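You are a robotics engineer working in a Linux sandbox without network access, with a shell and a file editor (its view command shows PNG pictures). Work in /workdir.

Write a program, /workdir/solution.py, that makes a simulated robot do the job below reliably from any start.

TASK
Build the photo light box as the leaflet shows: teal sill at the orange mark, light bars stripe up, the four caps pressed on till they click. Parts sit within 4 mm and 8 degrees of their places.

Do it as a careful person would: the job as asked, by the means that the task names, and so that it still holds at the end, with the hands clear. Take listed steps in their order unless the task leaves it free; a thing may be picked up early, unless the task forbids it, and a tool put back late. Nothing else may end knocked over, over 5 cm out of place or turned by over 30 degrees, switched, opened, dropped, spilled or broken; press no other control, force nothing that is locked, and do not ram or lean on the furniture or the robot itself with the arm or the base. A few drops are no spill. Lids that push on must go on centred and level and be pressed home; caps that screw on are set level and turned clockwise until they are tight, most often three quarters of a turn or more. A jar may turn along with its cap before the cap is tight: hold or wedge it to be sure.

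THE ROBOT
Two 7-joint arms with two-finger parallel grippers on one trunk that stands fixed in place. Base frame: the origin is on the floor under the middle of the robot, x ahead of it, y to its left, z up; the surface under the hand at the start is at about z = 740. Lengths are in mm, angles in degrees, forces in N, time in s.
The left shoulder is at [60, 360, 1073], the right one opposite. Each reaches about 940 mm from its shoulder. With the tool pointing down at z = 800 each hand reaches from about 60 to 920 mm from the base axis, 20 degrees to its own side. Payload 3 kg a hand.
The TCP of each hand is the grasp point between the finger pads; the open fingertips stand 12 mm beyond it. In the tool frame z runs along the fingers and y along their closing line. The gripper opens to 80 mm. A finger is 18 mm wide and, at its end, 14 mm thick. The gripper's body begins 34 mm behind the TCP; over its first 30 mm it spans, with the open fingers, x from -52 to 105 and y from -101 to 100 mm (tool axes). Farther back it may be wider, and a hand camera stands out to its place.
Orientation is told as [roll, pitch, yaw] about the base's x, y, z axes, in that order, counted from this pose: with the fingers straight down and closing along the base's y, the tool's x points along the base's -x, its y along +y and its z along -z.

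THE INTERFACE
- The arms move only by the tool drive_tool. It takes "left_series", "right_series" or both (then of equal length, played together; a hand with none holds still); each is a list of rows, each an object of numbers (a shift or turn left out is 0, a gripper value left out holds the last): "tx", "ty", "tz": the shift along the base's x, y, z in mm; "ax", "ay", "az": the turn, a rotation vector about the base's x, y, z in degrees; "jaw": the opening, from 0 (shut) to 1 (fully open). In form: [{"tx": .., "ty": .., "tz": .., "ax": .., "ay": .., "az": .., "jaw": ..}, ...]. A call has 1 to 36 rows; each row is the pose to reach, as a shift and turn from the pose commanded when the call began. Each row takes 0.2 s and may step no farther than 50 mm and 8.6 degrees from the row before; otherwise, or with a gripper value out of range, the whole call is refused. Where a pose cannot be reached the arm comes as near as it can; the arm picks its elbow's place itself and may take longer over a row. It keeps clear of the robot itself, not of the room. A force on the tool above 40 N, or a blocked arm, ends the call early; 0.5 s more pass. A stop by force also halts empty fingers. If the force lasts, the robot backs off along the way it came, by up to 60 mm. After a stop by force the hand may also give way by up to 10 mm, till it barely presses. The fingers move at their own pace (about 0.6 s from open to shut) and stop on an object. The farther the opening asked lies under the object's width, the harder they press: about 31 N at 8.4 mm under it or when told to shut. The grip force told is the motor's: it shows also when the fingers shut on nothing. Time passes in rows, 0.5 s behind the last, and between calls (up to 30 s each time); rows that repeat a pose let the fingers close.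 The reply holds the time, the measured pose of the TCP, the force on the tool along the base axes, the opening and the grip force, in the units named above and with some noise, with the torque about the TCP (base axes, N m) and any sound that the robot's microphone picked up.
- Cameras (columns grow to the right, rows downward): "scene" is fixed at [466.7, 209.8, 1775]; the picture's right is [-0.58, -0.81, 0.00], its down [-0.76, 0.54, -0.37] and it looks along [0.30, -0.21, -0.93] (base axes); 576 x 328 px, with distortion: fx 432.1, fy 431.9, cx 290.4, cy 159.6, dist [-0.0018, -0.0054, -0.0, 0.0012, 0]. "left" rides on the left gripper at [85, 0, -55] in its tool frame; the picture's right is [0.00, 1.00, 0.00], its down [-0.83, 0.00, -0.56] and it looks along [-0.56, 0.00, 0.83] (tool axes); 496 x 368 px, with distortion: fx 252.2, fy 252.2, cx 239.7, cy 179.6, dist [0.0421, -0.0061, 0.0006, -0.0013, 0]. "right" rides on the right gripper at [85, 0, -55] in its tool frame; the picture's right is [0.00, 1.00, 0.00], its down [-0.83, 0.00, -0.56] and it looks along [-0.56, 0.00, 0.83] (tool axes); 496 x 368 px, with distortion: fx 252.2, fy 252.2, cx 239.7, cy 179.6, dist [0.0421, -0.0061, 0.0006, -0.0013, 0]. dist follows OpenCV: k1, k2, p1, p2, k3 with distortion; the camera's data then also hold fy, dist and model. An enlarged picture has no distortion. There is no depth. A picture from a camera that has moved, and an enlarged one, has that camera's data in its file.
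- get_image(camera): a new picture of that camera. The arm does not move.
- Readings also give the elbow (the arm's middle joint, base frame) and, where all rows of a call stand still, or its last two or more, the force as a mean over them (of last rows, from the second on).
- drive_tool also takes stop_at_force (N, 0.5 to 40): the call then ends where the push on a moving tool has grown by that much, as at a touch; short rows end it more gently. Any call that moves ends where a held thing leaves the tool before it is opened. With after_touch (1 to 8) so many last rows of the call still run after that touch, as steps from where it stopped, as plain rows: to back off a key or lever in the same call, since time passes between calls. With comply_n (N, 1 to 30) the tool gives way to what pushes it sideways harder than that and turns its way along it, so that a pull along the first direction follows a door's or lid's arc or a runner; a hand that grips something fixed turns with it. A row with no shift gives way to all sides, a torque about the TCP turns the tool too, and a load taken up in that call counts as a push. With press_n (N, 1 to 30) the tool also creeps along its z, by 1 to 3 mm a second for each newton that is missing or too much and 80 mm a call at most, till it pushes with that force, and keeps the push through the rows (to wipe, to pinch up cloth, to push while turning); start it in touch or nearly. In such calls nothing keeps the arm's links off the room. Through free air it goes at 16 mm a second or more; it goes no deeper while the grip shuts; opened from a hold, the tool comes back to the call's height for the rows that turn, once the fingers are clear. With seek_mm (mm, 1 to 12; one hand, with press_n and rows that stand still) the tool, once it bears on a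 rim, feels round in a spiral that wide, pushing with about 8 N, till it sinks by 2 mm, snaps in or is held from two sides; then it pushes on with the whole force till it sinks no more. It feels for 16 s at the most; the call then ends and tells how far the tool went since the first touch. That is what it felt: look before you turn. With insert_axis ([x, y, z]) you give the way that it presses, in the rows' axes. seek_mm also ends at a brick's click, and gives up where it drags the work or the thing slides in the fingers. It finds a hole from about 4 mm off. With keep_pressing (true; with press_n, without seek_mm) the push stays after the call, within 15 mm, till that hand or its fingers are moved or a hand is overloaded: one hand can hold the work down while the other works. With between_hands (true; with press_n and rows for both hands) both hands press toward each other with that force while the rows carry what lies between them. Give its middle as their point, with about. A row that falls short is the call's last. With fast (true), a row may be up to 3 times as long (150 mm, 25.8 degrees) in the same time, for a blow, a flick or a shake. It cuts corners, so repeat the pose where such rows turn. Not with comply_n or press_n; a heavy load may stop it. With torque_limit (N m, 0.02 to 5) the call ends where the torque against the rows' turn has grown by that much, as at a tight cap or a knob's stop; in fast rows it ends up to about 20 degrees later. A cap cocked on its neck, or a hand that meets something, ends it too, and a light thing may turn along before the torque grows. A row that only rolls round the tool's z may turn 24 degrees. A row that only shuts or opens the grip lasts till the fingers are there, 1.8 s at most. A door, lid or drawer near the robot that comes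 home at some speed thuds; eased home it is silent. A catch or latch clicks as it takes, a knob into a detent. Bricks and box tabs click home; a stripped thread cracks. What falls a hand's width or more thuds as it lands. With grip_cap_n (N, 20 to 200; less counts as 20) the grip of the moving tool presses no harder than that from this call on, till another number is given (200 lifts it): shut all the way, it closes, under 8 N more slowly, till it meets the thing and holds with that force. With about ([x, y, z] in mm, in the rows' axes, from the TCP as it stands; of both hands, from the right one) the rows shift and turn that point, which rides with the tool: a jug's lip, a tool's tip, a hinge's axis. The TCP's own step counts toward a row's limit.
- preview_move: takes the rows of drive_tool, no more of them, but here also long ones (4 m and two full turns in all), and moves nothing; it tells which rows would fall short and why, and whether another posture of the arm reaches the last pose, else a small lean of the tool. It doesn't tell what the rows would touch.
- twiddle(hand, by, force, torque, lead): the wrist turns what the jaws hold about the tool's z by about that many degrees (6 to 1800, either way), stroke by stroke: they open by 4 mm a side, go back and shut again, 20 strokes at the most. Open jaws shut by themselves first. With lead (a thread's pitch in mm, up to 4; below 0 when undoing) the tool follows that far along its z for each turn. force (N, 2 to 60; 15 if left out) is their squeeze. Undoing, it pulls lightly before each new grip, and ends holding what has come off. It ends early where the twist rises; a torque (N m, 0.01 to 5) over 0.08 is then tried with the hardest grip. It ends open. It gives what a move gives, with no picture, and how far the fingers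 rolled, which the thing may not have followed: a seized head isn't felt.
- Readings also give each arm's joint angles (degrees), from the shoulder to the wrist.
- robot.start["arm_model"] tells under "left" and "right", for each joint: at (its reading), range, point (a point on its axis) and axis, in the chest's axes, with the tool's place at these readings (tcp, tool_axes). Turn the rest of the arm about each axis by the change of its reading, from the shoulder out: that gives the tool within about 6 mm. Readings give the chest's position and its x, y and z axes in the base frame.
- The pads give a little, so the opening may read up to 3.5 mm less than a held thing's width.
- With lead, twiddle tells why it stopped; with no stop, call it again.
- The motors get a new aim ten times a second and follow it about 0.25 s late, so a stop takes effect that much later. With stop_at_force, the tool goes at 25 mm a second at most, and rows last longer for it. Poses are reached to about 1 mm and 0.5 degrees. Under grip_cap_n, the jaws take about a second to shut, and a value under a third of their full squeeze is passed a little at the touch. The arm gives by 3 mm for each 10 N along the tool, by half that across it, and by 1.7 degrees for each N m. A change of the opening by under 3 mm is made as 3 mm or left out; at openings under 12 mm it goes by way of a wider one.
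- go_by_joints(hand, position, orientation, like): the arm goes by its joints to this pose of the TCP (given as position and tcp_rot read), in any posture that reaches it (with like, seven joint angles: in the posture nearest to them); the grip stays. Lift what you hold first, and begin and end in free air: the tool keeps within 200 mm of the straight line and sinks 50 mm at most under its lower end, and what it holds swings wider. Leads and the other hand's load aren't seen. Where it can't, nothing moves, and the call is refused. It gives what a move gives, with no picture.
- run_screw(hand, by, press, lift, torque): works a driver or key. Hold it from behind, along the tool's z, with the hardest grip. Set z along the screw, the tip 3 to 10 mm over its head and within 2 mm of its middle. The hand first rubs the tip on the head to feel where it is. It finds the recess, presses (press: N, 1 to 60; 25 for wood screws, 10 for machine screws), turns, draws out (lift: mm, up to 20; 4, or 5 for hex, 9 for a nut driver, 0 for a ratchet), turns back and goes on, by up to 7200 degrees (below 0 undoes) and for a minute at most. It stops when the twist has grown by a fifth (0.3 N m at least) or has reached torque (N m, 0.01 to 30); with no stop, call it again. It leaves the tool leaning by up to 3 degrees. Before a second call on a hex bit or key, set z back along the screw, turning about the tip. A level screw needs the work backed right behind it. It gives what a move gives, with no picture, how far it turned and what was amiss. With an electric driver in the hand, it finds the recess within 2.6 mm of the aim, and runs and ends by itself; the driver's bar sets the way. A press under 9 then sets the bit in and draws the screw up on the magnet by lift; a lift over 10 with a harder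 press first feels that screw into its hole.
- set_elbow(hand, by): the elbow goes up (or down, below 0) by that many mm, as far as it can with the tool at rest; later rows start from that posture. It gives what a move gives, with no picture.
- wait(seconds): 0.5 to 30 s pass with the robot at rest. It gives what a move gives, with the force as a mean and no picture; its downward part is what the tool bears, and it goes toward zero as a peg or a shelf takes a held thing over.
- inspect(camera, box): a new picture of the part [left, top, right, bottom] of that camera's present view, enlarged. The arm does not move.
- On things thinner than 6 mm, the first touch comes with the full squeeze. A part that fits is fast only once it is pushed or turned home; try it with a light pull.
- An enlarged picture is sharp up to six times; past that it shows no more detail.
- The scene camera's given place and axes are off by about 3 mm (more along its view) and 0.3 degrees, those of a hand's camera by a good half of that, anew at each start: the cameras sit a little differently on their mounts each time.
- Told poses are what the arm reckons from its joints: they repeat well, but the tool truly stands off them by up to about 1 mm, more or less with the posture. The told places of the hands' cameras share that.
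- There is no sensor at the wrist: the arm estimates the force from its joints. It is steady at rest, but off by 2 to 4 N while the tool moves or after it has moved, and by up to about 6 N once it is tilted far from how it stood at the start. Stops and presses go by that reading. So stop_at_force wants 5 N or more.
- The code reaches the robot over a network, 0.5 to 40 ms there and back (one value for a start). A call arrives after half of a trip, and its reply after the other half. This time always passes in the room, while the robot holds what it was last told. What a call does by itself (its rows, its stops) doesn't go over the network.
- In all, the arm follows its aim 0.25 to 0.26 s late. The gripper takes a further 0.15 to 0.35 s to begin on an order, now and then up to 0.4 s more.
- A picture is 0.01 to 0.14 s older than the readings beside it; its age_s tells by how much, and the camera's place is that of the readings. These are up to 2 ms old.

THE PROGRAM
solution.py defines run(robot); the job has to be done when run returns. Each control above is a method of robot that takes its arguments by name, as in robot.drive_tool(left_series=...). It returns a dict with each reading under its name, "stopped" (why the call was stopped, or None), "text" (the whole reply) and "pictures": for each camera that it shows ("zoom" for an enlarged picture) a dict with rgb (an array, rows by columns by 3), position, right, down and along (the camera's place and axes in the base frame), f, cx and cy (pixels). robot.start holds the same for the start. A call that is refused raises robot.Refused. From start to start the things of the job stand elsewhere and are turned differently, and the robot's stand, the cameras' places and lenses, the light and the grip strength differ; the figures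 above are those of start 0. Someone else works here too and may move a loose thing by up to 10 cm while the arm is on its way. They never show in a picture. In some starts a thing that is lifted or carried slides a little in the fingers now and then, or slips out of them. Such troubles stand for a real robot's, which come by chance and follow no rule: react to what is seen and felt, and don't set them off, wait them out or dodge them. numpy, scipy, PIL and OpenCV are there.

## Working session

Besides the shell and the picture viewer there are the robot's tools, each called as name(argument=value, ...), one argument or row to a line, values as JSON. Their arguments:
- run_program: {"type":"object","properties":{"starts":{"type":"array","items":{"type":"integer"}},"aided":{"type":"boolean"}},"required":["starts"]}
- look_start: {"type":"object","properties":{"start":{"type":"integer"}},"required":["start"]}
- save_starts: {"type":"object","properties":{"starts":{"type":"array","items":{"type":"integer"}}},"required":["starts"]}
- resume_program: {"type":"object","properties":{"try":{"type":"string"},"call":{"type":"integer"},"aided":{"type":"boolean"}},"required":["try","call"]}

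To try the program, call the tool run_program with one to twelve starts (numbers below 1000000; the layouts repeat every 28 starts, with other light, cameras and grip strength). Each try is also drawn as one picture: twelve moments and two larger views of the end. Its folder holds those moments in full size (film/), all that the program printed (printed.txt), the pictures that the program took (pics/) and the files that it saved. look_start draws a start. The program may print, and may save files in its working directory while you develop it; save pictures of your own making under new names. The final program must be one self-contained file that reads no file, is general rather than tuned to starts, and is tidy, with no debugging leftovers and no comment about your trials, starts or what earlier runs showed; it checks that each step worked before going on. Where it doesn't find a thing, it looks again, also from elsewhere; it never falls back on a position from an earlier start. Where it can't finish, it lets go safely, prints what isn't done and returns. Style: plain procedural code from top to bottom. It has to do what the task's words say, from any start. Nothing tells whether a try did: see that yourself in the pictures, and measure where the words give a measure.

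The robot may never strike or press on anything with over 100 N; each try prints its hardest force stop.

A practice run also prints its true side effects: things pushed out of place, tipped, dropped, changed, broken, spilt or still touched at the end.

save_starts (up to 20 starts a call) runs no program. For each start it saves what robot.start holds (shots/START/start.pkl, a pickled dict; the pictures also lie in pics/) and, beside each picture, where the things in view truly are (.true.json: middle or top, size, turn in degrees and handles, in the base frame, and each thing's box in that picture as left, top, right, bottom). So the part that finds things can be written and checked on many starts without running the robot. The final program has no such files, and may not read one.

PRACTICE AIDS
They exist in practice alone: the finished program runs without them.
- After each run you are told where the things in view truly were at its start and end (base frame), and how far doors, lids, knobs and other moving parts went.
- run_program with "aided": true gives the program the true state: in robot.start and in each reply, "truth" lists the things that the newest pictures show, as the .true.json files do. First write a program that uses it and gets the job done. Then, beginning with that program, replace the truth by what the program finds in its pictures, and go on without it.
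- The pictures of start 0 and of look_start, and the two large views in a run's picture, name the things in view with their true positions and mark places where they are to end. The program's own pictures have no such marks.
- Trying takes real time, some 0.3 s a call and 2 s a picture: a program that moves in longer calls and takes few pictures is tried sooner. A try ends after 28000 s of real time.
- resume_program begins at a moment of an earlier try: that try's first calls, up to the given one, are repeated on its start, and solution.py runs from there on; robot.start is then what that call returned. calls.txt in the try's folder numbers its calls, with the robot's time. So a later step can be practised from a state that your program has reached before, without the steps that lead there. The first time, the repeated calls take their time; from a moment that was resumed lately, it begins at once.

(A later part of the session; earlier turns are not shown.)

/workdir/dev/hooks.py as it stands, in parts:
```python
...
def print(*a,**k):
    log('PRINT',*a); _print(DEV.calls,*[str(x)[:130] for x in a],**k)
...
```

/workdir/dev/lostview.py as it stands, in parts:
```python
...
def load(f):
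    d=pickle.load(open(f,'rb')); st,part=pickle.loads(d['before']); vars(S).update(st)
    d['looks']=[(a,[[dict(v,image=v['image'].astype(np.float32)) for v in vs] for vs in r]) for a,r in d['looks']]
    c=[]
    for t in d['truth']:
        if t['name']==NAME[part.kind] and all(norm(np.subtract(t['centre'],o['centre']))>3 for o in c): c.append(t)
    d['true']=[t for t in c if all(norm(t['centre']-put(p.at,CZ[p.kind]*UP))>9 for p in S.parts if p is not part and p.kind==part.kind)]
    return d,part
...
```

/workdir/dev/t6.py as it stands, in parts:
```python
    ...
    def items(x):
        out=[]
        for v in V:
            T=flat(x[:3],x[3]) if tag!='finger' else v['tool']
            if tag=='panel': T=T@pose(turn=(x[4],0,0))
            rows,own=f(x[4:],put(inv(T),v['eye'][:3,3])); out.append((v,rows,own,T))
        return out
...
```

```bash
cd /workdir && grep -h PREVIEW runs/039_*/log.txt | cut -c1-220 | sort | uniq -c | sort -rn | head -30; echo; awk '/checkpoint cap/{c++} c>=4' runs/039_start173/log.txt | cut -c1-260 | head -50; awk '$1>=676 && $1<=728' runs/039_start173/joints.txt | cut -c1-190
```

```text
      2   PREVIEW 42 right 1 laps 1 tilts 0 0 right hand would fall short: row 24, 25, 26 (row 24: joint 7 at its end (1 is at the shoulder); short by 4.0 mm and 68.0 degrees; another posture of the arm reaches the l
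      2   PREVIEW 26 left 1 laps 0 tilts 0 0 left hand would fall short: row 16, 17, 18, 19, 20 (row 16: joint 7 at its end (1 is at the shoulder); short by 28.0 mm and 8.0 degrees; another posture of the arm reache
      2   PREVIEW 24 left 1 laps -1 tilts 0 0 left hand would fall short: row 23, 24, 25, 26 (row 23: joint 7 at its end (1 is at the shoulder); short by 4.0 mm and 73.0 degrees; another posture of the arm reaches th
      1   PREVIEW 958 left 3 laps -1.0 tilts 0 50 left hand would fall short: row 16, 17, 18, 19, 20 (row 16: the arm is stretched; short by 18.0 mm and 230.0 degrees; another posture of the arm reaches the last pose)
      1   PREVIEW 957 left 3 laps 0 tilts 0 50 left hand would fall short: row 24, 25, 26, 27, 28, 29, 30, 31, 32, 33, 34 (row 24: joint 7 at its end (1 is at the shoulder); short by 5.0 mm and 2.0 degrees; another po
      1   PREVIEW 95 left 3 laps 0 tilts 0 10 left hand would fall short: row 19, 20, 21, 22, 23, 24, 25, 26, 27, 28, 29, 30, 31, 32 (row 19: joint 7 at its end (1 is at the shoulder); short by 4.0 mm and 2.0 degrees
      1   PREVIEW 94 left 3 laps -1 tilts 0 10 left hand would fall short: row 26, 27, 28, 29, 30, 31, 32, 33 (row 26: joint 7 at its end (1 is at the shoulder); short by 2.0 mm and 57.0 degrees; another posture of th
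      1   PREVIEW 932 left 3 laps -1.0 tilts 0 50 left hand would fall short: row 16 (row 16: the arm is stretched; short by 20.0 mm and 254.0 degrees; another posture of the arm reaches the last pose)
      1   PREVIEW 931 left 3 laps 0 tilts 0 50 left hand would fall short: row 24, 25, 26, 27, 28, 29, 30, 31, 32, 33, 34 (row 24: joint 7 at its end (1 is at the shoulder); short by 10.0 mm and 4.0 degrees; another p
      1   PREVIEW 906 left 3 laps -1.0 tilts 0 50 left hand would fall short: row 15, 16, 17, 18, 19 (row 15: the arm is stretched; short by 17.0 mm and 210.0 degrees; another posture of the arm reaches the last pose)
      1   PREVIEW 905 left 3 laps 0 tilts 0 50 left hand would fall short: row 25, 26, 27, 28, 29, 30, 31, 32, 33 (row 25: joint 7 at its end (1 is at the shoulder); short by 17.0 mm and 7.0 degrees; another posture o
      1   PREVIEW 880 left 3 laps -1.0 tilts 0 50 left hand would fall short: row 16, 17, 18, 19, 20 (row 16: the arm is stretched; short by 19.0 mm and 229.0 degrees; another posture of the arm reaches the last pose)
      1   PREVIEW 879 left 3 laps 0 tilts 0 50 left hand would fall short: row 24, 25, 26, 27, 28, 29, 30, 31, 32, 33, 34 (row 24: joint 7 at its end (1 is at the shoulder); short by 5.0 mm and 2.0 degrees; another po
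      1   PREVIEW 854 left 3 laps -1.0 tilts 0 50 left hand would fall short: row 16 (row 16: the arm is stretched; short by 21.0 mm and 254.0 degrees; another posture of the arm reaches the last pose)
      1   PREVIEW 853 left 3 laps 0 tilts 0 50 left hand would fall short: row 24, 25, 26, 27, 28, 29, 30, 31, 32, 33, 34 (row 24: joint 7 at its end (1 is at the shoulder); short by 10.0 mm and 4.0 degrees; another p
      1   PREVIEW 828 left 3 laps -1.0 tilts 0 50 left hand would fall short: row 15, 16, 17, 18, 19 (row 15: the arm is stretched; short by 17.0 mm and 210.0 degrees; another posture of the arm reaches the last pose)
      1   PREVIEW 827 left 3 laps 0 tilts 0 50 left hand would fall short: row 25, 26, 27, 28, 29, 30, 31, 32, 33 (row 25: joint 7 at its end (1 is at the shoulder); short by 16.0 mm and 7.0 degrees; another posture o
      1   PREVIEW 802 left 3 laps -1.0 tilts 0 50 left hand would fall short: row 16, 17, 18, 19, 20 (row 16: the arm is stretched; short by 19.0 mm and 230.0 degrees; another posture of the arm reaches the last pose)
      1   PREVIEW 801 left 3 laps 0 tilts 0 50 left hand would fall short: row 24, 25, 26, 27, 28, 29, 30, 31, 32, 33, 34 (row 24: joint 7 at its end (1 is at the shoulder); short by 5.0 mm and 2.0 degrees; another po
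      1   PREVIEW 776 left 3 laps -1.0 tilts 0 50 left hand would fall short: row 16 (row 16: the arm is stretched; short by 20.0 mm and 254.0 degrees; another posture of the arm reaches the last pose)
      1   PREVIEW 775 left 3 laps 0 tilts 0 50 left hand would fall short: row 24, 25, 26, 27, 28, 29, 30, 31, 32, 33, 34 (row 24: joint 7 at its end (1 is at the shoulder); short by 10.0 mm and 4.0 degrees; another p
      1   PREVIEW 750 left 3 laps -1.0 tilts 0 50 left hand would fall short: row 15, 16, 17, 18, 19 (row 15: the arm is stretched; short by 17.0 mm and 210.0 degrees; another posture of the arm reaches the last pose)
      1   PREVIEW 749 left 3 laps 0 tilts 0 50 left hand would fall short: row 25, 26, 27, 28, 29, 30, 31, 32, 33 (row 25: joint 7 at its end (1 is at the shoulder); short by 16.0 mm and 7.0 degrees; another posture o
      1   PREVIEW 724 left 3 laps -1.0 tilts 0 50 left hand would fall short: row 16, 17, 18, 19, 20 (row 16: the arm is stretched; short by 19.0 mm and 229.0 degrees; another posture of the arm reaches the last pose)
      1   PREVIEW 723 left 3 laps 0 tilts 0 50 left hand would fall short: row 24, 25, 26, 27, 28, 29, 30, 31, 32, 33, 34 (row 24: joint 7 at its end (1 is at the shoulder); short by 6.0 mm and 2.0 degrees; another po
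      1   PREVIEW 698 left 3 laps -1.0 tilts 0 50 left hand would fall short: row 16 (row 16: the arm is stretched; short by 17.0 mm and 258.0 degrees; another posture of the arm reaches the last pose)
      1   PREVIEW 697 left 3 laps 0 tilts 0 50 left hand would fall short: row 25, 26, 27, 28, 29, 30, 31, 32, 33, 34 (row 25: joint 7 at its end (1 is at the shoulder); short by 8.0 mm and 4.0 degrees; another postur
      1   PREVIEW 637 left 1 laps 0 tilts 10 0 left hand would fall short: row 11, 12, 13, 14, 15, 16, 17, 18, 19, 20, 21, 22, 23, 24 (row 11: joint 7 at its end (1 is at the shoulder); short by 8.0 mm and 6.0 degrees
      1   PREVIEW 636 left 1 laps 1 tilts 10 0 left hand would fall short: row 25 (row 25: joint 7 at its end (1 is at the shoulder); short by 3.0 mm and 108.0 degrees; another posture of the arm reaches the last pose
      1   PREVIEW 43 right 1 laps 0 tilts 0 0 right hand would fall short: row 16, 17, 18, 19, 20, 21 (row 16: joint 7 at its end (1 is at the shoulder); short by 8.0 mm and 3.0 degrees; another posture of the arm re

== checkpoint cap call 678 t 826.8
  fit265 measure sup 0.97 at [757.12 393.05 878.46] d [ 0.22 -0.48  0.62] [-0.19 -0.08 -0.18]
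  fit266 measure sup 0.81 at [634.88 479.76 877.63] d [-0.   -0.08 -0.56] [ 0.11 -0.17 -0.17]
  fit267 measure sup 0.88 at [739.58 497.85 886.41] d [0.18 0.14 0.07] [0.09 0.05 0.06]
  fit268 measure sup 0.90 at [652.83 375.07 886.46] d [-0.06  0.37  0.05] [-0.09  0.24 -0.04]
PLAN roof left 26.9 50 [ 0.    0.   24.13] 0 0
  PREVIEW 697 left 3 laps 0 tilts 0 50 left hand would fall short: row 25, 26, 27, 28, 29, 30, 31, 32, 33, 34 (row 25: joint 7 at its end (1 is at the shoulder); short by 8.0 mm and 4.0 degrees; another postur
  PREVIEW 698 left 3 laps -1.0 tilts 0 50 left hand would fall short: row 16 (row 16: the arm is stretched; short by 17.0 mm and 258.0 degrees; another posture of the arm reaches the last pose)
  TEXT 699 left hand out of reach, approached as far as the arm can: row 31 (row 31: joint 7 at its end (1 is at the shoulder); short by 4.0 mm and 2.0 degrees)
  TEXT 700 left hand out of reach, approached as far as the arm can: row 1 (row 1: joint 7 at its end (1 is at the shoulder); short by 7.0 mm and 4.0 degrees)
PRINT Trying again: the left arm fell short.
  fit269 measure sup 0.99 at [756.63 393.66 878.79] d [0.21 0.75 0.34] [ 0.06  0.07 -0.06]
  fit270 measure sup 0.88 at [634.7  479.7  877.44] d [-0.14  0.1  -0.19] [ 0.13  0.25 -0.1 ]
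  fit271 measure sup 0.88 at [739.47 497.79 886.17] d [-0.05 -0.11 -0.24] [0.01 0.01 0.01]
  fit272 measure sup 0.90 at [652.9  375.13 885.76] d [ 0.01  0.1  -0.69] [-0.03 -0.1  -0.04]
PLAN roof left 27.3 50 [ 0.    0.   24.13] 0 0
  PREVIEW 723 left 3 laps 0 tilts 0 50 left hand would fall short: row 24, 25, 26, 27, 28, 29, 30, 31, 32, 33, 34 (row 24: joint 7 at its end (1 is at the shoulder); short by 6.0 mm and 2.0 degrees; another po
  PREVIEW 724 left 3 laps -1.0 tilts 0 50 left hand would fall short: row 16, 17, 18, 19, 20 (row 16: the arm is stretched; short by 19.0 mm and 229.0 degrees; another posture of the arm reaches the last pose)
  TEXT 725 left hand out of reach, approached as far as the arm can: row 31 (row 31: joint 7 at its end (1 is at the shoulder); short by 12.0 mm and 5.0 degrees)
  TEXT 726 left hand out of reach, approached as far as the arm can: row 1 (row 1: joint 7 at its end (1 is at the shoulder); short by 9.0 mm and 3.0 degrees)
PRINT Trying again: the left arm fell short.
  fit273 measure sup 0.97 at [757.62 393.23 877.68] d [ 0.23 -1.04 -1.12] [-0.24 -0.    0.02]
  fit274 measure sup 0.79 at [634.63 479.6  877.12] d [-0.13 -0.   -0.32] [ 0.03 -0.11  0.1 ]
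  fit275 measure sup 0.89 at [739.3  497.68 886.26] d [-0.08 -0.18  0.1 ] [-0.06  0.04  0.03]
  fit276 measure sup 0.88 at [652.79 375.05 885.6 ] d [-0.06 -0.13 -0.16] [ 0.04 -0.16 -0.07]
PLAN roof left 29.0 50 [ 0.    0.   24.13] 0 0
  PREVIEW 749 left 3 laps 0 tilts 0 50 left hand would fall short: row 25, 26, 27, 28, 29, 30, 31, 32, 33 (row 25: joint 7 at its end (1 is at the shoulder); short by 16.0 mm and 7.0 degrees; another posture o
  PREVIEW 750 left 3 laps -1.0 tilts 0 50 left hand would fall short: row 15, 16, 17, 18, 19 (row 15: the arm is stretched; short by 17.0 mm and 210.0 degrees; another posture of the arm reaches the last pose)
  TEXT 751 left hand out of reach, approached as far as the arm can: row 31 (row 31: joint 7 at its end (1 is at the shoulder); short by 8.0 mm and 3.0 degrees)
  TEXT 752 left hand out of reach, approached as far as the arm can: row 1 (row 1: joint 7 at its end (1 is at the shoulder); short by 8.0 mm and 3.0 degrees)
PRINT Trying again: the left arm fell short.
  fit277 measure sup 0.98 at [757.33 393.44 878.42] d [0.   0.35 0.74] [-0.01  0.   -0.  ]
  fit278 measure sup 0.94 at [634.48 479.53 878.47] d [-0.13  0.09  1.35] [-0.05  0.17 -0.14]
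  fit279 measure sup 0.85 at [738.99 497.37 886.83] d [-0.07 -0.42  0.57] [-0.1   0.06  0.08]
  fit280 measure sup 0.88 at [652.54 375.1  886.44] d [-0.24 -0.1   0.84] [-0.07 -0.02  0.  ]
PLAN roof left 41.5 50 [ 0.    0.   24.13] 0 0
  PREVIEW 775 left 3 laps 0 tilts 0 50 left hand would fall short: row 24, 25, 26, 27, 28, 29, 30, 31, 32, 33, 34 (row 24: joint 7 at its end (1 is at the shoulder); short by 10.0 mm and 4.0 degrees; another p
  PREVIEW 776 left 3 laps -1.0 tilts 0 50 left hand would fall short: row 16 (row 16: the arm is stretched; short by 20.0 mm and 254.0 degrees; another posture of the arm reaches the last pose)
  TEXT 777 left hand out of reach, approached as far as the arm can: row 30 (row 30: joint 7 at its end (1 is at the shoulder); short by 5.0 mm and 2.0 degrees)
  TEXT 778 left hand out of reach, approached as far as the arm can: row 1 (row 1: joint 7 at its end (1 is at the shoulder); short by 8.0 mm and 3.0 degrees)
PRINT Trying again: the left arm fell short.
  fit281 measure sup 0.97 at [757.25 393.08 877.97] d [-0.35 -0.14 -0.45] [-0.02 -0.19  0.15]
  fit282 measure sup 0.87 at [634.6  479.72 877.61] d [ 0.21  0.   -0.86] [-0.02 -0.23  0.14]
  fit283 measure sup 0.87 at [739.44 497.91 886.14] d [ 0.06  0.69 -0.69] [ 0.08 -0.08 -0.1 ]
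  fit284 measure sup 0.87 at [652.74 375.2  885.75] d [ 0.11  0.2  -0.69] [0.01 0.02 0.04]
PLAN roof left 45.3 50 [ 0.    0.   24.13] 0 0
  PREVIEW 801 left 3 laps 0 tilts 0 50 left hand would fall short: row 24, 25, 26, 27, 28, 29, 30, 31, 32, 33, 34 (row 24: joint 7 at its end (1 is at the shoulder); short by 5.0 mm and 2.0 degrees; another po
  PREVIEW 802 left 3 laps -1.0 tilts 0 50 left hand would fall short: row 16, 17, 18, 19, 20 (row 16: the arm is stretched; short by 19.0 mm and 230.0 degrees; another posture of the arm reaches the last pose)
  TEXT 803 left hand out of reach, approached as far as the arm can: row 31 (row 31: joint 7 at its end (1 is at the shoulder); short by 12.0 mm and 5.0 degrees)
  TEXT 804 left hand out of reach, approached as far as the arm can: row 1 (row 1: joint 7 at its end (1 is at the shoulder); short by 9.0 mm and 3.0 degrees)
676 drive_tool [589.7, 417.9, 974.6] [0.4, -30.2, 9.4] [7.5, -0.7, -16.4, 147.9, -18.1, 2.7, 18.4] [-1.3, 0.5, 0.1] 32.0
677 wait [589.7, 417.8, 974.6] [0.4, -30.2, 9.4] [7.5, -0.8, -16.4, 148.0, -18.1, 2.7, 18.5] [-1.1, 0.4, -0.1] 32.0
680 drive_tool [666.2, 432.4, 1030.3] [0.1, 0.1, 6.9] [7.4, 13.3, -15.2, 107.9, 3.8, 59.5, -2.5] [-0.2, 1.8, -0.8] 32.0
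681 drive_tool [666.1, 432.5, 1030.4] [0.1, 0.1, 6.9] [7.4, 13.3, -15.2, 107.9, 3.8, 59.5, -2.5] [-0.2, 1.8, -0.8] 80.0
683 drive_tool [635.6, 432.8, 1030.1] [0.1, 0.0, 6.9] [7.7, 8.1, -15.4, 114.9, 2.4, 57.4, -2.0] [0.2, 2.1, 0.3] 80.0
684 wait [635.7, 432.7, 1029.9] [0.1, 0.1, 6.9] [7.7, 8.1, -15.4, 114.8, 2.4, 57.5, -2.0] [0.1, 2.2, 0.2] 80.0
690 drive_tool [636.0, 372.3, 1030.4] [-0.3, -0.1, 6.9] [10.9, 7.2, -12.6, 115.9, 2.2, 56.9, 4.1] [-0.2, 1.0, 0.4] 80.0
691 wait [636.0, 373.0, 1030.1] [-0.3, -0.1, 6.9] [10.9, 7.2, -12.7, 115.9, 2.2, 56.9, 4.0] [-0.3, 1.1, 0.3] 80.0
696 drive_tool [636.0, 373.0, 1030.1] [-0.3, -0.1, 6.9] [10.9, 7.2, -12.7, 115.9, 2.2, 56.9, 4.0] [-0.3, 1.1, 0.3] 36.0
699 drive_tool [881.8, 232.4, 1030.3] [-22.4, 35.9, 140.2] [55.6, 69.2, -75.2, 78.1, 87.8, 43.5, 119.1] [-1.3, 0.4, 1.5] 36.0
700 drive_tool [881.8, 232.6, 1030.3] [-22.5, 35.9, 140.2] [55.6, 69.2, -75.1, 78.1, 87.7, 43.5, 119.2] [-1.4, 0.3, 1.6] 36.0
701 wait [881.8, 232.7, 1030.4] [-22.5, 35.9, 140.2] [55.6, 69.2, -75.1, 78.1, 87.7, 43.5, 119.2] [-1.4, 0.3, 1.6] 36.0
703 drive_tool [666.2, 432.7, 1029.5] [-0.2, 0.3, 7.0] [58.8, 44.1, -81.3, 104.8, 45.9, 73.8, -28.6] [-1.2, 2.2, 0.6] 36.0
704 drive_tool [666.2, 432.6, 1029.6] [-0.2, 0.3, 7.0] [58.8, 44.1, -81.3, 104.8, 45.9, 73.8, -28.6] [-1.2, 2.1, 0.7] 80.0
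706 drive_tool [627.5, 440.9, 1041.7] [0.1, -0.1, 6.5] [67.1, 41.8, -88.9, 112.7, 44.3, 72.4, -31.2] [0.1, 2.0, -0.3] 80.0
707 wait [627.7, 441.0, 1041.6] [0.1, -0.1, 6.5] [67.0, 41.8, -88.8, 112.7, 44.3, 72.4, -31.2] [0.1, 2.3, -0.4] 80.0
713 drive_tool [597.7, 380.4, 1043.0] [0.5, 0.0, 7.0] [81.2, 43.1, -95.9, 119.6, 44.9, 72.3, -26.6] [-1.4, 1.0, 1.2] 80.0
714 wait [597.8, 380.6, 1043.0] [0.5, 0.0, 7.0] [81.1, 43.0, -95.9, 119.6, 44.9, 72.3, -26.6] [-1.4, 0.9, 1.2] 80.0
720 drive_tool [629.7, 512.9, 1073.4] [-0.2, 0.1, 15.0] [56.6, 40.1, -87.8, 106.3, 41.6, 76.4, -27.5] [-1.4, 1.3, -0.3] 80.0
721 go_by_joints [630.2, 512.9, 1073.0] [0.2, 0.2, 15.0] [-10.7, 7.4, -4.4, 108.8, 0.5, 64.0, -0.4] [-0.1, 2.1, -0.2] 80.0
722 drive_tool 
725 drive_tool [849.8, 236.5, 1072.5] [-21.2, 36.9, 142.3] [63.0, 68.6, -83.6, 86.5, 91.2, 49.0, 118.5] [-1.3, 0.0, 0.3] 35.5
726 drive_tool [850.2, 236.5, 1073.2] [-21.2, 36.9, 142.4] [62.9, 68.6, -83.7, 86.3, 91.1, 49.0, 118.7] [-1.2, 0.5, 0.0] 35.5
727 wait [850.1, 236.1, 1073.0] [-21.2, 36.9, 142.3] [62.9, 68.6, -83.6, 86.4, 91.1, 49.0, 118.7] [-1.1, 0.2, 0.1] 35.5
```

```bash
cd /workdir && for d in runs/*_start{5,33,61,89,117,145}; do [ -f $d/log.txt ] && { echo $d; grep -E "PLAN roof|built|Stopped" $d/log.txt | cut -c1-150 | head -4; }; done; ls runs/039_start173 | grep state
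```

```text
runs/013_start5
runs/017_start5
PRINT Stopped, as no hand can bring the bar to its place. Not yet in place: bar, cap, roof.
runs/018_start5
runs/019_start5
runs/021_start5
runs/038_start5
runs/022_start33
PLAN roof left 27.1 50 [ 0.    0.   24.13] 0 0
PRINT The light box is built.
runs/028_start61
runs/031_start89
PLAN roof left 50 [ 0.    0.   24.13] SLIDE 1.6 0.0
PRINT The light box is built.
runs/037_start145
PLAN roof left 25.7 50 [ 0.    0.   24.13] 0 0
PRINT Stopped, as the left hand has no free way. Not yet in place: roof.
state_107.pkl
state_140.pkl
state_189.pkl
state_219.pkl
state_245.pkl
state_282.pkl
state_321.pkl
state_363.pkl
state_398.pkl
state_430.pkl
state_463.pkl
state_500.pkl
state_529.pkl
state_562.pkl
state_599.pkl
state_635.pkl
state_678.pkl
```

View /workdir/runs/039_start173/film.png

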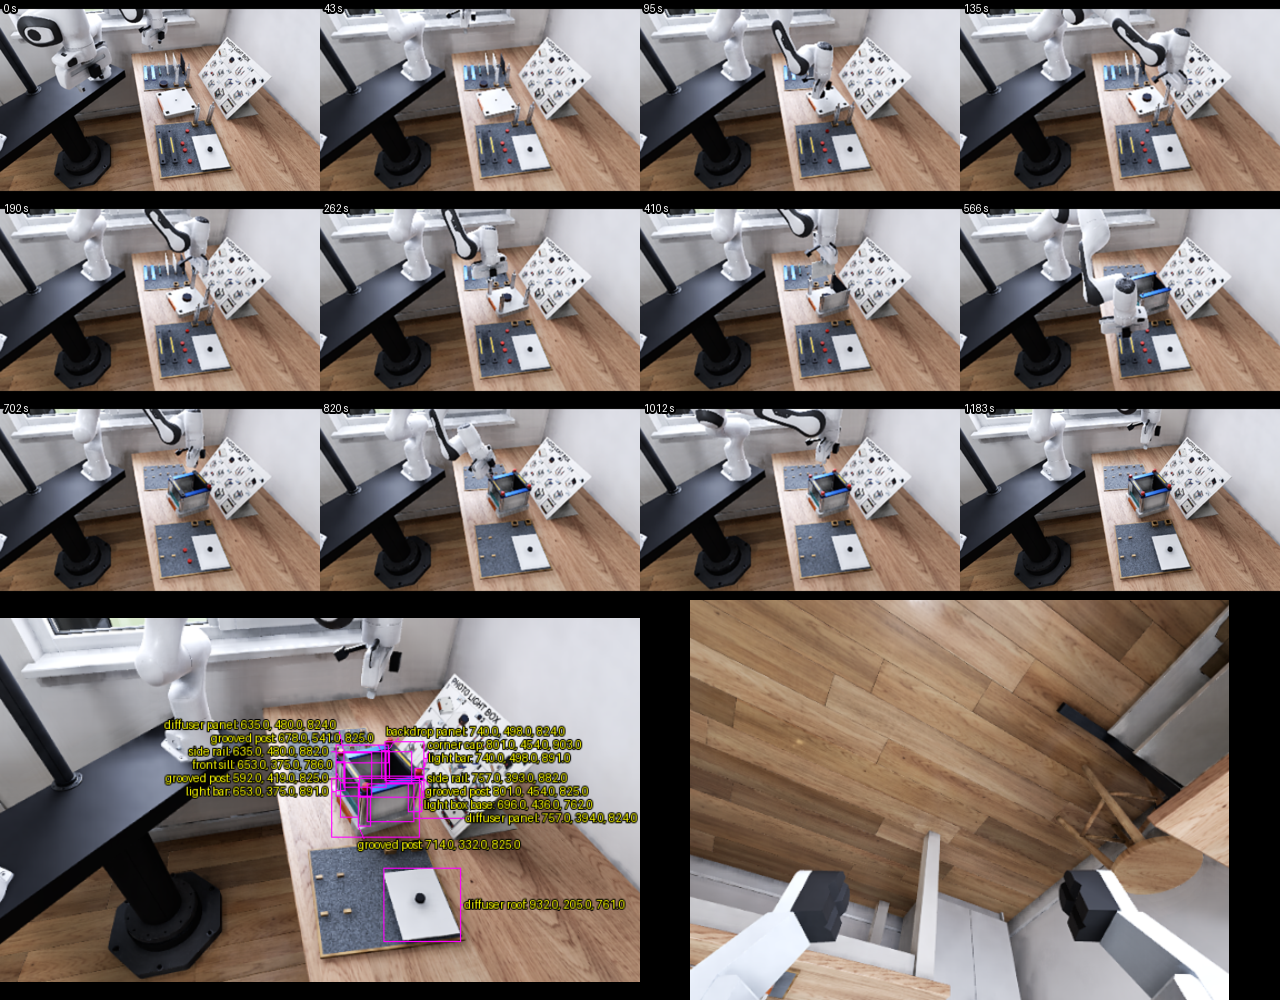

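```bash
cd /workdir && cat src/e_look.py | sed -n 1,175p; cat dev/grab_test.py | head -30
```

```text
# ---------------------------------------------------------------- looking

MOUNT = pose((85, 0, -55), (0, -33.82, 0)) @ spun(90)       # a hand's camera in the tool frame
FINGER_EDGES = np.vstack([rows for s in SIGNS for rows in (
    line((9, s * 9.45, -4.5), (9, s * 9.45, 7.5), 12), line((9, s * 3, 9.5), (9, s * 9.5, 9.5), 6),
    line((-9, s * 3, -5.6), (-9, s * 9, -5.6), 6), line((9, s * 3, -5.6), (9, s * 9, -5.6), 6))])
ON_TABLE = np.array([1.0, 1, 0, 0, 0, 1])


def as_view(shot):
    eye = pose(shot["position"])
    eye[:3, :3] = Rotation.from_matrix(np.c_[shot["right"], shot["down"], shot["along"]]).as_matrix()
    return dict(image=shot["rgb"].astype(np.float32), eye=eye, f=shot["f"], cx=shot["cx"], cy=shot["cy"],
                dist=shot.get("dist"))


def foreseen(hand, T):
    """The view that the hand's camera has at that tool pose."""
    return dict(S.lens[hand], eye=T @ S.mount[hand])


def cover(hand, T, subjects):
    """All that may hide the subjects from the hand's camera at that tool pose."""
    load = [] if any(part is S.held for part in subjects) else carried(hand)
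    return S.holders + part_solids(subjects) + moved(T, finger_solids(opening(hand)) + load)


def picture(hand, subjects, points=None, margin=0.0):
    """A new picture of some parts, enlarged as far as these points and a margin about them allow."""
    view = foreseen(hand, tool(hand))
    size = np.array(view["image"].shape[1::-1])
    low, high = np.zeros(2), size * 1.0
    if points is not None:
        pixels = project(view, points)
        border = margin * view["f"] / norm(points - view["eye"][:3, 3])[:, None]
        low, high = np.clip((pixels - border).min(0), 0, size), np.clip((pixels + border).max(0), 0, size)
    half = size / 2 * np.clip(((high - low) / size).max(), 1 / 6, 1)
    if half[0] > 0.45 * size[0]:
        view = as_view(act("get_image", camera=hand)["pictures"][hand])
    else:
        middle = np.clip((low + high) / 2, half, size - half)
        box = [int(v) for v in np.r_[middle - half, middle + half].round()]
        view = as_view(act("inspect", camera=hand, box=box)["pictures"]["zoom"])
    T = view["eye"] @ inv(MOUNT)
    T[:3, 3] = S.now[hand + "_position"]
    return dict(view, tool=T, eye=T @ S.mount[hand], opening=opening(hand), cover=cover(hand, T, subjects))


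def corners(solids, grow=0.0):
    signs = np.array([(i, j, k) for i in SIGNS for j in SIGNS for k in SIGNS])
    return np.vstack([put(at, signs * (half + grow)) for at, half, _ in solids])


def viewpoint(hand, near, points, subjects, slab=None, shun=None):
    """A tool pose near the given one and turned alike, from which most of the points are to be seen.

    slab: the pose of a thin plate that must not be seen edge on; shun: a pose to keep well aside from.
    """
    steps = (0, -30, 30, -60, 60, -100, 100)
    shifts = np.array([(x, y, z) for x in steps for y in steps for z in (0, 25, 50, 90)], float)
    shifts = shifts[np.argsort(norm(shifts), kind="stable")]
    poses = np.array([pose(s + S.attempt % 3 * np.array([-8, 8, 12])) @ near for s in shifts])
    usable = in_reach(hand, poses, 2) & (clearance(hand, poses, opening(hand), carried(hand)) > 10)
    if slab is not None:
        usable &= np.abs((inv(slab) @ poses @ S.mount[hand])[:, 1, 3]) > 25
    if shun is not None:
        ray = unit(points.mean(0) - (shun @ S.mount[hand])[:3, 3])
        usable &= norm(np.cross(poses[:, :3, 3] - shun[:3, 3], ray)) > 55
    best, most = None, -np.inf
    for T, length in zip(poses[usable], norm(shifts[usable])):
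        if 1 - length / 400 < most:
            break
        view = foreseen(hand, T)
        seen = inside(view, project(view, points), 18)
        seen[seen] = ~hidden(view["eye"][:3, 3], points[seen], cover(hand, T, subjects), 1.5)
        if seen.mean() - length / 400 > most:
            best, most = T, seen.mean() - length / 400
    if best is None:
        raise Trouble(f"the {hand} hand has no place to look from")
    return best


def nearest_hand(point):
    return min(S.hands, key=lambda hand: norm(point - S.shoulder[hand]))


def heading(hand, point):
    return np.degrees(np.arctan2(*(point - S.shoulder[hand])[1::-1]))


def overlook(point, turn, back=110, height=340):
    """Takes a hand, turned by that much, to where it sees the table about a point from well above."""
    hand = S.busy if S.held else nearest_hand(point)
    facing = flat(point * (1, 1, 0), heading(hand, point) - turn * SIDE[hand])
    travel(hand, drawn_in(hand, facing @ pose((-back, 0, TABLE + height)) @ DOWN))
    if opening(hand) < 75 and not S.held:
        set_opening(hand, 80)
    rest()
    return hand


# ---------------------------------------------------------------- finding the things

def colour_mask(view, name, gain=1.0):
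    """Where the picture has the colour of that kind of part; a gain over 1 makes up for glare."""
    image = cv2.GaussianBlur(view["image"], (0, 0), 0.7)
    bright = image[image.min(2) >= np.percentile(image.min(2), 97)].mean(0)
    hue, strength, light = cv2.split(cv2.cvtColor(image * (bright.mean() / bright).astype(np.float32) / 255,
                                                  cv2.COLOR_RGB2HSV))
    light, strength = light / (bright.mean() / 255), gain * strength
    return dict(base=(hue > 12) & (hue < 36) & (strength > 0.64) & (light > 0.45),
                rail=(hue > 188) & (hue < 232) & (strength > 0.36) & (light > 0.6 - 0.45 * (strength - 0.36)),
                bar=(hue > 43) & (hue < 70) & (strength > 0.42) & (light > 0.45),
                backdrop=(light < 0.33) & (hue > 150), diffuser=(strength < 0.14) & (light > 0.58),
                sill=(hue > 160) & (hue < 192) & (strength > 0.45),
                cap=(((hue < 9) & (strength > 0.45)) | ((hue > 338) & (strength > 0.27))) & (light > 0.2),
                plinth=(hue > 212) & (hue < 250) & (strength > 0.4) & (light < 0.65),
                roof=(strength < 0.14) & (light > 0.66))[name].astype(np.uint8)


def on_plane(view, pixels, z):
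    lens = np.array([[view["f"], 0, view["cx"]], [0, view["f"], view["cy"]], [0, 0, 1]])
    dist = None if view["dist"] is None else np.array(view["dist"], float)
    rays = cv2.undistortPoints(np.array(pixels, float).reshape(-1, 1, 2), lens, dist)[:, 0]
    rays = np.c_[rays, np.ones(len(rays))] @ view["eye"][:3, :3].T
    return view["eye"][:3, 3] + rays * ((z - view["eye"][2, 3]) / np.minimum(rays[:, 2:], -1e-3))


# The patch of colour that gives a part away: its height on the part and the ranges of its length and width.
PATCHES = dict(base=(DECK, (85, 120), (3, 45)), rail=(8, (150, 195), (14, 42)), bar=(10, (66, 95), (2, 14)),
               sill=(20, (115, 170), (1, 50)), cap=(9, (12, 36), (9, 27)), plinth=(22, (36, 68), (32, 60)),
               roof=(8, (150, 190), (108, 145)))
TILTS = dict(plinth=15, roof=3)         # how such a part leans where it lies over a tray's edge


def patches(view, name):
    """Rough poses for the parts of a kind, from the patches of their colour."""
    height, lengths, widths = PATCHES[name]
    found = []
    for gain in (1, 1.2, 1.45, 1.75, 0.85):
        for contour in cv2.findContours(colour_mask(view, name, gain), cv2.RETR_LIST, cv2.CHAIN_APPROX_NONE)[0]:
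            if len(contour) < 10:
                continue
            points = on_plane(view, contour, KINDS[name].rest + height)[:, :2]
            middle, (length, width), yaw = cv2.minAreaRect(points.astype(np.float32))
            if width > length:
                length, width, yaw = width, length, yaw + 90
            at = flat((*middle, KINDS[name].rest), yaw)
            poses = [at @ flat((0, s * (87 + width / 2), 0), s * 90) for s in SIGNS] if name == "base" else [at]
            if lengths[0] < length < lengths[1] and widths[0] < width < widths[1]:
                found += [T for T in poses if all(norm((T - other)[:3, 3]) > 6 for other in found)]
    return found


def marked(view, at):
    """Whether the base, if it stands at that pose, is more orange where its mark should be than beside it."""
    pixels = project(view, put(at, [[(x, y, DECK) for y in range(-45, 46, 5)] for x in (-91, -83)]))
    warmth = sample(view["image"], pixels) @ (1, 0, -1)
    return np.median((warmth[0] - warmth[1]) * inside(view, pixels[0], 1)) > 15


def sightings(hand, view, name):
    """The poses at which the picture shows parts of a kind, the clearest first."""
    found = []
    for guess in patches(view, name):
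        if hidden(view["eye"][:3, 3], guess[None, :3, 3], S.leaflet, 0)[0]:
            continue
        close = picture(hand, S.parts, corners(moved(guess, KINDS[name].solids)), 15)
        top = pose(PATCHES[name][0] * UP)
        search = np.array([8, 8, 0, 0, 0, 4 * (KINDS[name].turns < 24)])
        at, support = fit([close], KINDS[name].outline, guess, search + (0, 0, 2, 0, 0, 0), search)
        for yaw in range(0, 360, 45) if name in TILTS and support < 0.82 else ():
            tilted = guess @ top @ pose(-2 * UP, put(spun(yaw), (TILTS[name], 0, 0))) @ inv(top)
            search = np.array([5, 5, 2, TILTS[name] / 3, TILTS[name] / 3, search[5]])
            other, better = fit([close], KINDS[name].outline, tilted, search, search, top)
exec(open('/workdir/dev/errs.py').read().split('def truths')[0])
import time
def show(plan):
    if not np.isfinite(plan.cost): return 'none'
    w=plan.way; T=plan.part.at@grip_of(w)
    return f'{plan.action.__name__} {getattr(plan,"skew",0)} {plan.hand} cost {plan.cost:.0f} lean {w.lean} '+(f'skew {w.skew} depth {w.depth} rise {w.rise:.0f} upright {w.upright} open {w.opening:.0f}' if hasattr(w,'depth') else '')+f' tooltilt {180-tilt_of(T):.0f}'
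def load_state(f):
    vars(S).update(pickle.load(open(f,'rb'))); S.now={}; S.busy=None; S.attempt=0
    for h in HANDS:
        T=parking(h); S.now[h+'_position']=T[:3,3]; S.now[h+'_tcp_rot']=[0,0,15*SIDE[h]]; S.now[h+'_grip_width']=80
if __name__=='__main__':
  for f in sys.argv[1:]:
    load_state(f)
    name,places=next((n,p) for n,p in STEPS if len(placed(n))<len(p) and any(q.spread[0]==3 for q in loose(n)))
    part=[q for q in loose(name) if q.spread[0]==3][0]; place=sorted(places,key=lambda place:-norm((S.base.at@place)[:2,3]))[len(placed(name))]
    t=time.time()
    try: r=show(choose([part],place))
    except Trouble as e: r=str(e)
    print(f,name,f'tilt {tilt_of(part.at):.0f}',r,f'{time.time()-t:.0f}s',flush=True)
```

```bash
cd /workdir && grep -n -B3 -A12 "PLAN roof" runs/022_start33/log.txt | cut -c1-200; tail -42 runs/022_start33/joints.txt | cut -c1-150; diff dev/src_bak4/d_arm.py src/d_arm.py | grep '^<' 
```

```text
337-  fit246 measure sup 0.83 at [630.56 482.28 877.26] d [-0.01 -0.28 -1.02] [ 0.11 -0.08  0.18]
338-  fit247 measure sup 0.86 at [735.6  500.77 885.61] d [ 0.47  0.6  -0.3 ] [ 0.05 -0.02 -0.27]
339-  fit248 measure sup 0.88 at [648.59 377.78 885.89] d [-0.   -0.15 -0.07] [-0.05  0.12  0.1 ]
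340:PLAN roof left 27.1 50 [ 0.    0.   24.13] 0 0
341-  fit249 measure sup 0.99 at [931.66 205.03 748.02] d [0.42 0.4  0.65] [ 0.07  0.07 -0.03]
342-  fit250 measure sup 0.86 at [931.64 205.03 747.62] d [-0.02 -0.01 -0.4 ] [ 0.08 -0.07  0.  ]
343-  fit251 measure sup 0.87 at [931.66 205.03 747.75] d [-0.03 -0.01 -0.27] [ 0.04 -0.08  0.01]
344-  fit252 measure_in_hand sup 0.80 at [931.76 207.5  777.14] d [0.11 0.03 0.33] [ 0.05 -0.61  0.04]
345-  fit253 measure_in_hand sup 0.80 at [931.76 207.5  777.23] d [0.08 0.01 2.39] [ 0.03 -0.11  0.05]
346-  fit254 measure_in_hand sup 0.80 at [691.88 439.6  920.52] d [0.07 0.01 0.11] [ 0.04 -0.06 -0.03]
347-  fit255 measure_in_hand sup 0.80 at [691.87 439.6  920.59] d [ 0.04 -0.    2.16] [ 0.01  0.45 -0.09]
348-  STOP 772 stopped in row 15 (left hand): the force on the tool changed by as much as was asked
349-   lowered [-85.06   0.67   3.81  82.94   0.79   3.56] [-0.8, 0.3, 2.1]
350-  STOP 773 stopped in row 7 (left hand): the force on the tool changed by as much as was asked
351-   lowered [-84.39   0.28   3.64  83.61   0.33   3.53] [-1.7, 0.1, 2.1]
352-   MISS 774
761 drive_tool [928.9, 206.8, 773.3] [0.1, 49.8, 175.5] [4.2, 84.4, 5.4, 42.4, -48.3, 4.8, -135.8] [-0.9, 1.4, 0.5] 36.0
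763 drive_tool [929.1, 206.7, 773.4] [0.1, 50.0, 175.5] [4.2, 84.6, 5.5, 42.2, -48.3, 4.8, -135.9] [-0.8, 0.1, 0.5] 21.1
764 drive_tool [929.0, 207.7, 802.5] [0.0, 49.9, 175.5] [4.1, 78.2, 4.3, 49.3, -49.7, 4.0, -133.2] [0.8, -0.7, -0.3] 21.1
767 drive_tool [689.4, 439.1, 945.8] [-0.1, 49.1, -170.3] [37.5, 35.0, -56.7, 130.0, -42.4, -32.2, -122.1] [-1.8, 1.3, 1.5] 21.1
770 drive_tool [688.5, 438.9, 924.8] [-0.2, 49.4, -170.0] [34.0, 35.9, -50.7, 131.4, -33.2, -33.3, -130.6] [-2.0, 0.3, 1.0] 21.1
771 drive_tool [689.4, 438.8, 924.5] [-0.1, 49.4, -170.0] [33.9, 36.0, -50.6, 131.1, -33.3, -33.2, -130.4] [-0.8, -0.1, 1.1] 21.1
772 drive_tool [689.6, 437.6, 909.4] [0.2, 49.5, -169.8] [26.0, 33.9, -39.6, 132.2, -23.0, -32.8, -143.2] [-0.8, 0.3, 2.1] 21.4
773 drive_tool [689.3, 438.3, 909.3] [0.1, 49.5, -169.9] [24.3, 33.1, -37.3, 132.5, -21.0, -32.5, -146.0] [-1.7, 0.1, 2.1] 21.4
775 drive_tool [689.5, 438.6, 944.6] [-0.2, 49.4, -170.0] [25.5, 27.1, -38.8, 133.7, -23.2, -27.9, -146.6] [-0.2, 1.1, 0.4] 21.4
776 wait [689.5, 438.7, 944.6] [-0.1, 49.5, -170.0] [25.5, 27.1, -38.8, 133.7, -23.2, -28.0, -146.6] [-0.1, 1.2, 0.4] 21.4
777 drive_tool [690.0, 438.7, 984.9] [-0.1, 49.1, -170.0] [26.1, 20.0, -39.6, 134.1, -26.2, -21.8, -147.0] [-1.8, -0.2, 0.3] 21.4
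778 drive_tool [689.6, 438.4, 945.6] [-0.1, 49.5, -170.0] [26.0, 27.1, -39.5, 133.7, -23.7, -28.1, -146.0] [-1.7, 0.1, 0.3] 21.4
781 drive_tool [689.0, 438.6, 924.2] [-1.5, 47.9, -171.3] [25.1, 29.8, -38.5, 132.8, -24.2, -28.2, -145.4] [-0.4, 1.6, 0.5] 21.4
782 drive_tool [688.8, 438.6, 924.6] [-1.5, 47.9, -171.4] [25.0, 29.6, -38.5, 132.8, -24.4, -28.1, -145.4] [0.2, 1.2, 0.5] 21.4
783 drive_tool [689.6, 439.7, 924.6] [-1.5, 47.9, -171.4] [24.6, 29.8, -38.3, 132.5, -24.7, -28.1, -145.3] [-0.6, 1.4, 0.8] 21.4
784 drive_tool [689.9, 438.5, 924.1] [-1.5, 47.8, -171.4] [24.8, 29.8, -38.3, 132.6, -24.5, -28.1, -145.3] [-0.2, 1.4, 1.2] 21.4
785 drive_tool [688.9, 438.6, 924.0] [-1.5, 47.9, -171.4] [24.9, 29.8, -38.4, 132.7, -24.4, -28.2, -145.3] [-0.1, 0.6, 0.7] 21.4
786 drive_tool [688.9, 438.6, 924.0] [-1.5, 47.9, -171.4] [24.9, 29.8, -38.4, 132.7, -24.4, -28.2, -145.3] [0.0, 0.6, 0.6] 21.4
787 drive_tool [689.9, 439.1, 924.7] [-1.5, 47.9, -170.9] [25.4, 29.9, -38.8, 132.6, -23.8, -27.8, -145.3] [0.1, 0.0, 0.2] 21.4
788 drive_tool [689.6, 438.9, 923.9] [-1.4, 47.9, -171.3] [24.8, 29.9, -38.4, 132.6, -24.6, -28.2, -145.2] [-0.9, -1.9, -0.8] 21.4
789 drive_tool [689.4, 438.4, 909.2] [-0.7, 48.0, -170.9] [24.0, 32.4, -37.7, 132.0, -24.1, -30.4, -144.5] [-0.7, 0.4, 2.6] 21.4
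790 drive_tool [689.2, 438.6, 909.1] [-0.8, 48.5, -171.0] [24.5, 32.9, -38.1, 132.1, -23.6, -31.2, -144.6] [-1.0, 0.6, 2.8] 21.4
792 drive_tool [689.9, 438.3, 945.1] [-0.8, 48.5, -171.0] [25.4, 26.7, -39.3, 133.1, -26.2, -26.6, -145.0] [-1.1, -0.6, 0.5] 21.4
793 wait [689.8, 438.6, 944.8] [-0.9, 48.5, -171.0] [25.4, 26.8, -39.3, 133.2, -26.1, -26.7, -145.0] [-2.2, 0.4, 0.4] 21.4
794 drive_tool [689.9, 438.6, 984.3] [-0.9, 48.5, -171.1] [25.9, 20.0, -40.0, 133.6, -28.9, -21.1, -145.3] [-1.2, 0.5, 1.8] 21.4
795 drive_tool [687.8, 439.1, 945.2] [-1.6, 47.8, -171.5] [26.1, 26.3, -40.1, 133.4, -26.9, -25.7, -144.7] [0.7, -0.7, 1.1] 21.4
798 drive_tool [688.7, 438.8, 924.9] [-2.3, 47.3, -171.6] [26.6, 29.8, -40.2, 132.7, -25.1, -27.1, -144.3] [-1.1, -0.4, -0.1] 21.4
799 drive_tool [688.7, 437.6, 923.7] [-2.3, 47.3, -172.1] [26.1, 29.9, -39.8, 132.6, -25.7, -27.4, -144.2] [0.9, -0.4, 1.5] 21.4
800 drive_tool [688.7, 439.3, 923.7] [-2.3, 47.3, -171.6] [26.5, 30.1, -40.1, 132.6, -25.1, -27.3, -144.2] [0.4, 0.3, 1.5] 21.4
801 drive_tool [687.9, 438.4, 923.8] [-2.4, 47.3, -172.1] [26.2, 29.8, -39.9, 132.7, -25.7, -27.5, -144.3] [-0.1, -0.7, -0.3] 21.4
802 drive_tool [688.6, 439.4, 923.9] [-2.3, 47.3, -171.6] [26.6, 30.0, -40.2, 132.7, -25.2, -27.2, -144.2] [-0.6, -0.2, 1.7] 21.4
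803 drive_tool [688.8, 438.4, 924.6] [-2.3, 47.3, -172.1] [26.1, 29.8, -39.8, 132.6, -25.8, -27.3, -144.2] [-0.7, 0.0, 1.1] 21.4
804 drive_tool [688.0, 438.6, 923.8] [-2.3, 47.3, -171.6] [26.8, 30.0, -40.3, 132.8, -25.1, -27.2, -144.2] [-0.8, -0.3, 1.3] 21.4
805 drive_tool [688.0, 438.8, 923.5] [-2.3, 47.3, -171.6] [26.7, 30.0, -40.3, 132.7, -25.1, -27.3, -144.2] [-1.4, 0.3, 1.2] 21.4
806 drive_tool [688.1, 438.9, 924.3] [-2.3, 47.3, -172.1] [26.1, 29.8, -39.9, 132.7, -25.9, -27.4, -144.2] [-0.9, 1.2, 1.7] 21.4
807 drive_tool [688.7, 439.1, 908.8] [-1.8, 47.4, -171.7] [25.5, 32.7, -39.3, 132.0, -25.2, -29.6, -143.4] [-1.4, -0.4, 1.1] 21.4
808 drive_tool [689.0, 438.7, 906.1] [-2.1, 47.7, -172.0] [25.7, 33.4, -39.4, 131.9, -24.7, -30.3, -143.5] [-1.8, -1.0, 10.4] 21.4
809 drive_tool [688.9, 438.5, 906.1] [-2.1, 47.7, -172.0] [25.8, 33.3, -39.5, 131.9, -24.7, -30.3, -143.5] [-0.2, -0.8, 1.4] 36.3
810 drive_tool [688.9, 438.6, 971.5] [-2.2, 47.1, -172.1] [26.3, 21.5, -40.6, 133.2, -30.5, -20.7, -143.8] [-0.9, 1.7, 0.2] 36.3
811 wait [688.8, 438.8, 971.9] [-2.1, 47.2, -172.1] [26.2, 21.5, -40.5, 133.2, -30.5, -20.8, -143.8] [-0.9, 1.3, -0.2] 36.3
813 drive_tool [631.8, 509.8, 1069.5] [0.2, -1.9, 7.9] [-10.4, 6.5, -4.4, 111.0, 0.7, 60.6, -7.2] [-0.5, 0.4, 1.5] 36.3
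814 drive_tool [630.0, 512.0, 1073.3] [0.0, 0.1, 15.1] [-10.2, 7.2, -4.9, 109.1, 0.7, 63.9, -0.4] [-0.2, 0.9, 0.1] 36.3
< def coordinates(hand, T):
<     """Place, tilt and yaw of a tool pose; the yaw is counted the way that the wrist can turn."""
<     _, twist, _, way = posture(hand, T[None])
<     about = np.degrees(np.arctan2(way[0, 1], way[0, 0])) + twist[0] - 45 * SIDE[hand]
<     return np.r_[T[:3, 3], tilt[:2], about + wrap(yaw_of(pose(turn=-tilt) @ T @ DOWN) - about)]
< def between(hand, start, end, step, eased=True):
<     """Tool poses from start to end, at most step mm apart."""
<     a, b = coordinates(hand, start), coordinates(hand, end)
<     t = t - 0.045 * np.sin(2 * np.pi * t) if eased else t
<     return [pose(c[:3], (c[3], c[4], 0)) @ flat((0, 0, 0), c[5]) @ DOWN for c in a + t[:, None] * (b - a)]
<         rows = [dict(zip(("tx", "ty", "tz", "ax", "ay", "az"),
<                          map(float, np.r_[T[:3, 3] - start[:3, 3], turn_of(T @ inv(start))])))
<                 for T in poses[first:first + 36]]
<         reply = act("drive_tool", **{hand + "_series": rows}, **options)
<     return drive(hand, between(hand, start, pose(by) @ start, step, eased=False), **options)
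< def follow(hand, stops, step):
<     poses = [tool(hand)]
<     for stop in stops:
<         poses += between(hand, poses[-1], stop, step) + [stop]
<     stopped = drive(hand, poses[1:])
< def route(hand, goal):
<     """The poses by way of which the hand gets to the goal with room to spare."""
<     options = [[goal]]
<     for height in np.arange(max(start[2, 3], goal[2, 3]), 1200, 30):
<         over = [drawn_in(hand, raised(T, height - T[2, 3])) for T in (start, goal)]
<         options.append([over[0], over[1], goal])
<     best, least = None, -np.inf
<     for stops in options:
<         poses = [start]
<         for stop in stops:
<             poses += between(hand, poses[-1], stop, 12, eased=False)
<         poses = np.array(poses)
<         spare = min(spare, STRETCH_LIMIT + 4 - posture(hand, poses[1:])[0].max())
<         if spare >= 0:
<             break
<     if least < -12:
<         raise Trouble(f"the {hand} hand has no free way")
<     follow(hand, route(hand, parking(hand)), 42)
<     follow(hand, route(hand, goal), 30 if S.held else 42)
<         if norm(error[:, :2]).max() < tolerance * (1 + attempt / 8) and abs(error[:, 2].mean()) < 1 and norm(turn) < 0.7:
<         if drive(hand, between(hand, now, step, 10, eased=False) + [step]):
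```

```bash
cd /workdir && python3 - <<'E'
import pickle,glob,numpy as np
f=glob.glob('shots/*/start.pkl')[0]
d=pickle.load(open(f,'rb'))
m=d['arm_model']
for h in m:
    print(h)
    if isinstance(m[h],dict):
        for k,v in m[h].items(): print('  ',k,np.round(v,3).tolist() if not isinstance(v,str) else v)
print(d['chest position'],d['chest axes'])
E
```

```text
left
   at [17.09, -6.65, 4.84, 133.49, 0.7, 53.15, 21.41]
   range [[-164.0, 164.0], [-99.0, 99.0], [-164.0, 164.0], [6.0, 174.0], [-164.0, 164.0], [-33.0, 179.0], [-209.0, 119.0]]
   point [[60.0, 360.0, 0.0], [60.0, 360.0, 0.0], [25.0, 370.8, 313.9], [101.0, 340.1, 323.4], [432.6, 208.5, 159.0], [432.6, 208.5, 159.0], [514.4, 176.3, 52.0]]
   axis [[0.0, 0.0, -1.0], [0.294, 0.956, 0.0], [0.111, -0.034, -0.993], [0.373, 0.928, 0.01], [-0.744, 0.293, 0.6], [0.366, 0.931, -0.0], [0.0, -0.0, 1.0]]Traceback (most recent call last):
  File "<stdin>", line 8, in <module>
    return _wrapfunc(a, 'round', decimals=decimals, out=out)
    return _wrapit(obj, method, *args, **kwds)
    result = getattr(arr, method)(*args, **kwds)
numpy._core._exceptions._UFuncOutputCastingError: Cannot cast ufunc 'multiply' output from dtype('float64') to dtype('bool') with casting rule 'same_kind'
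```

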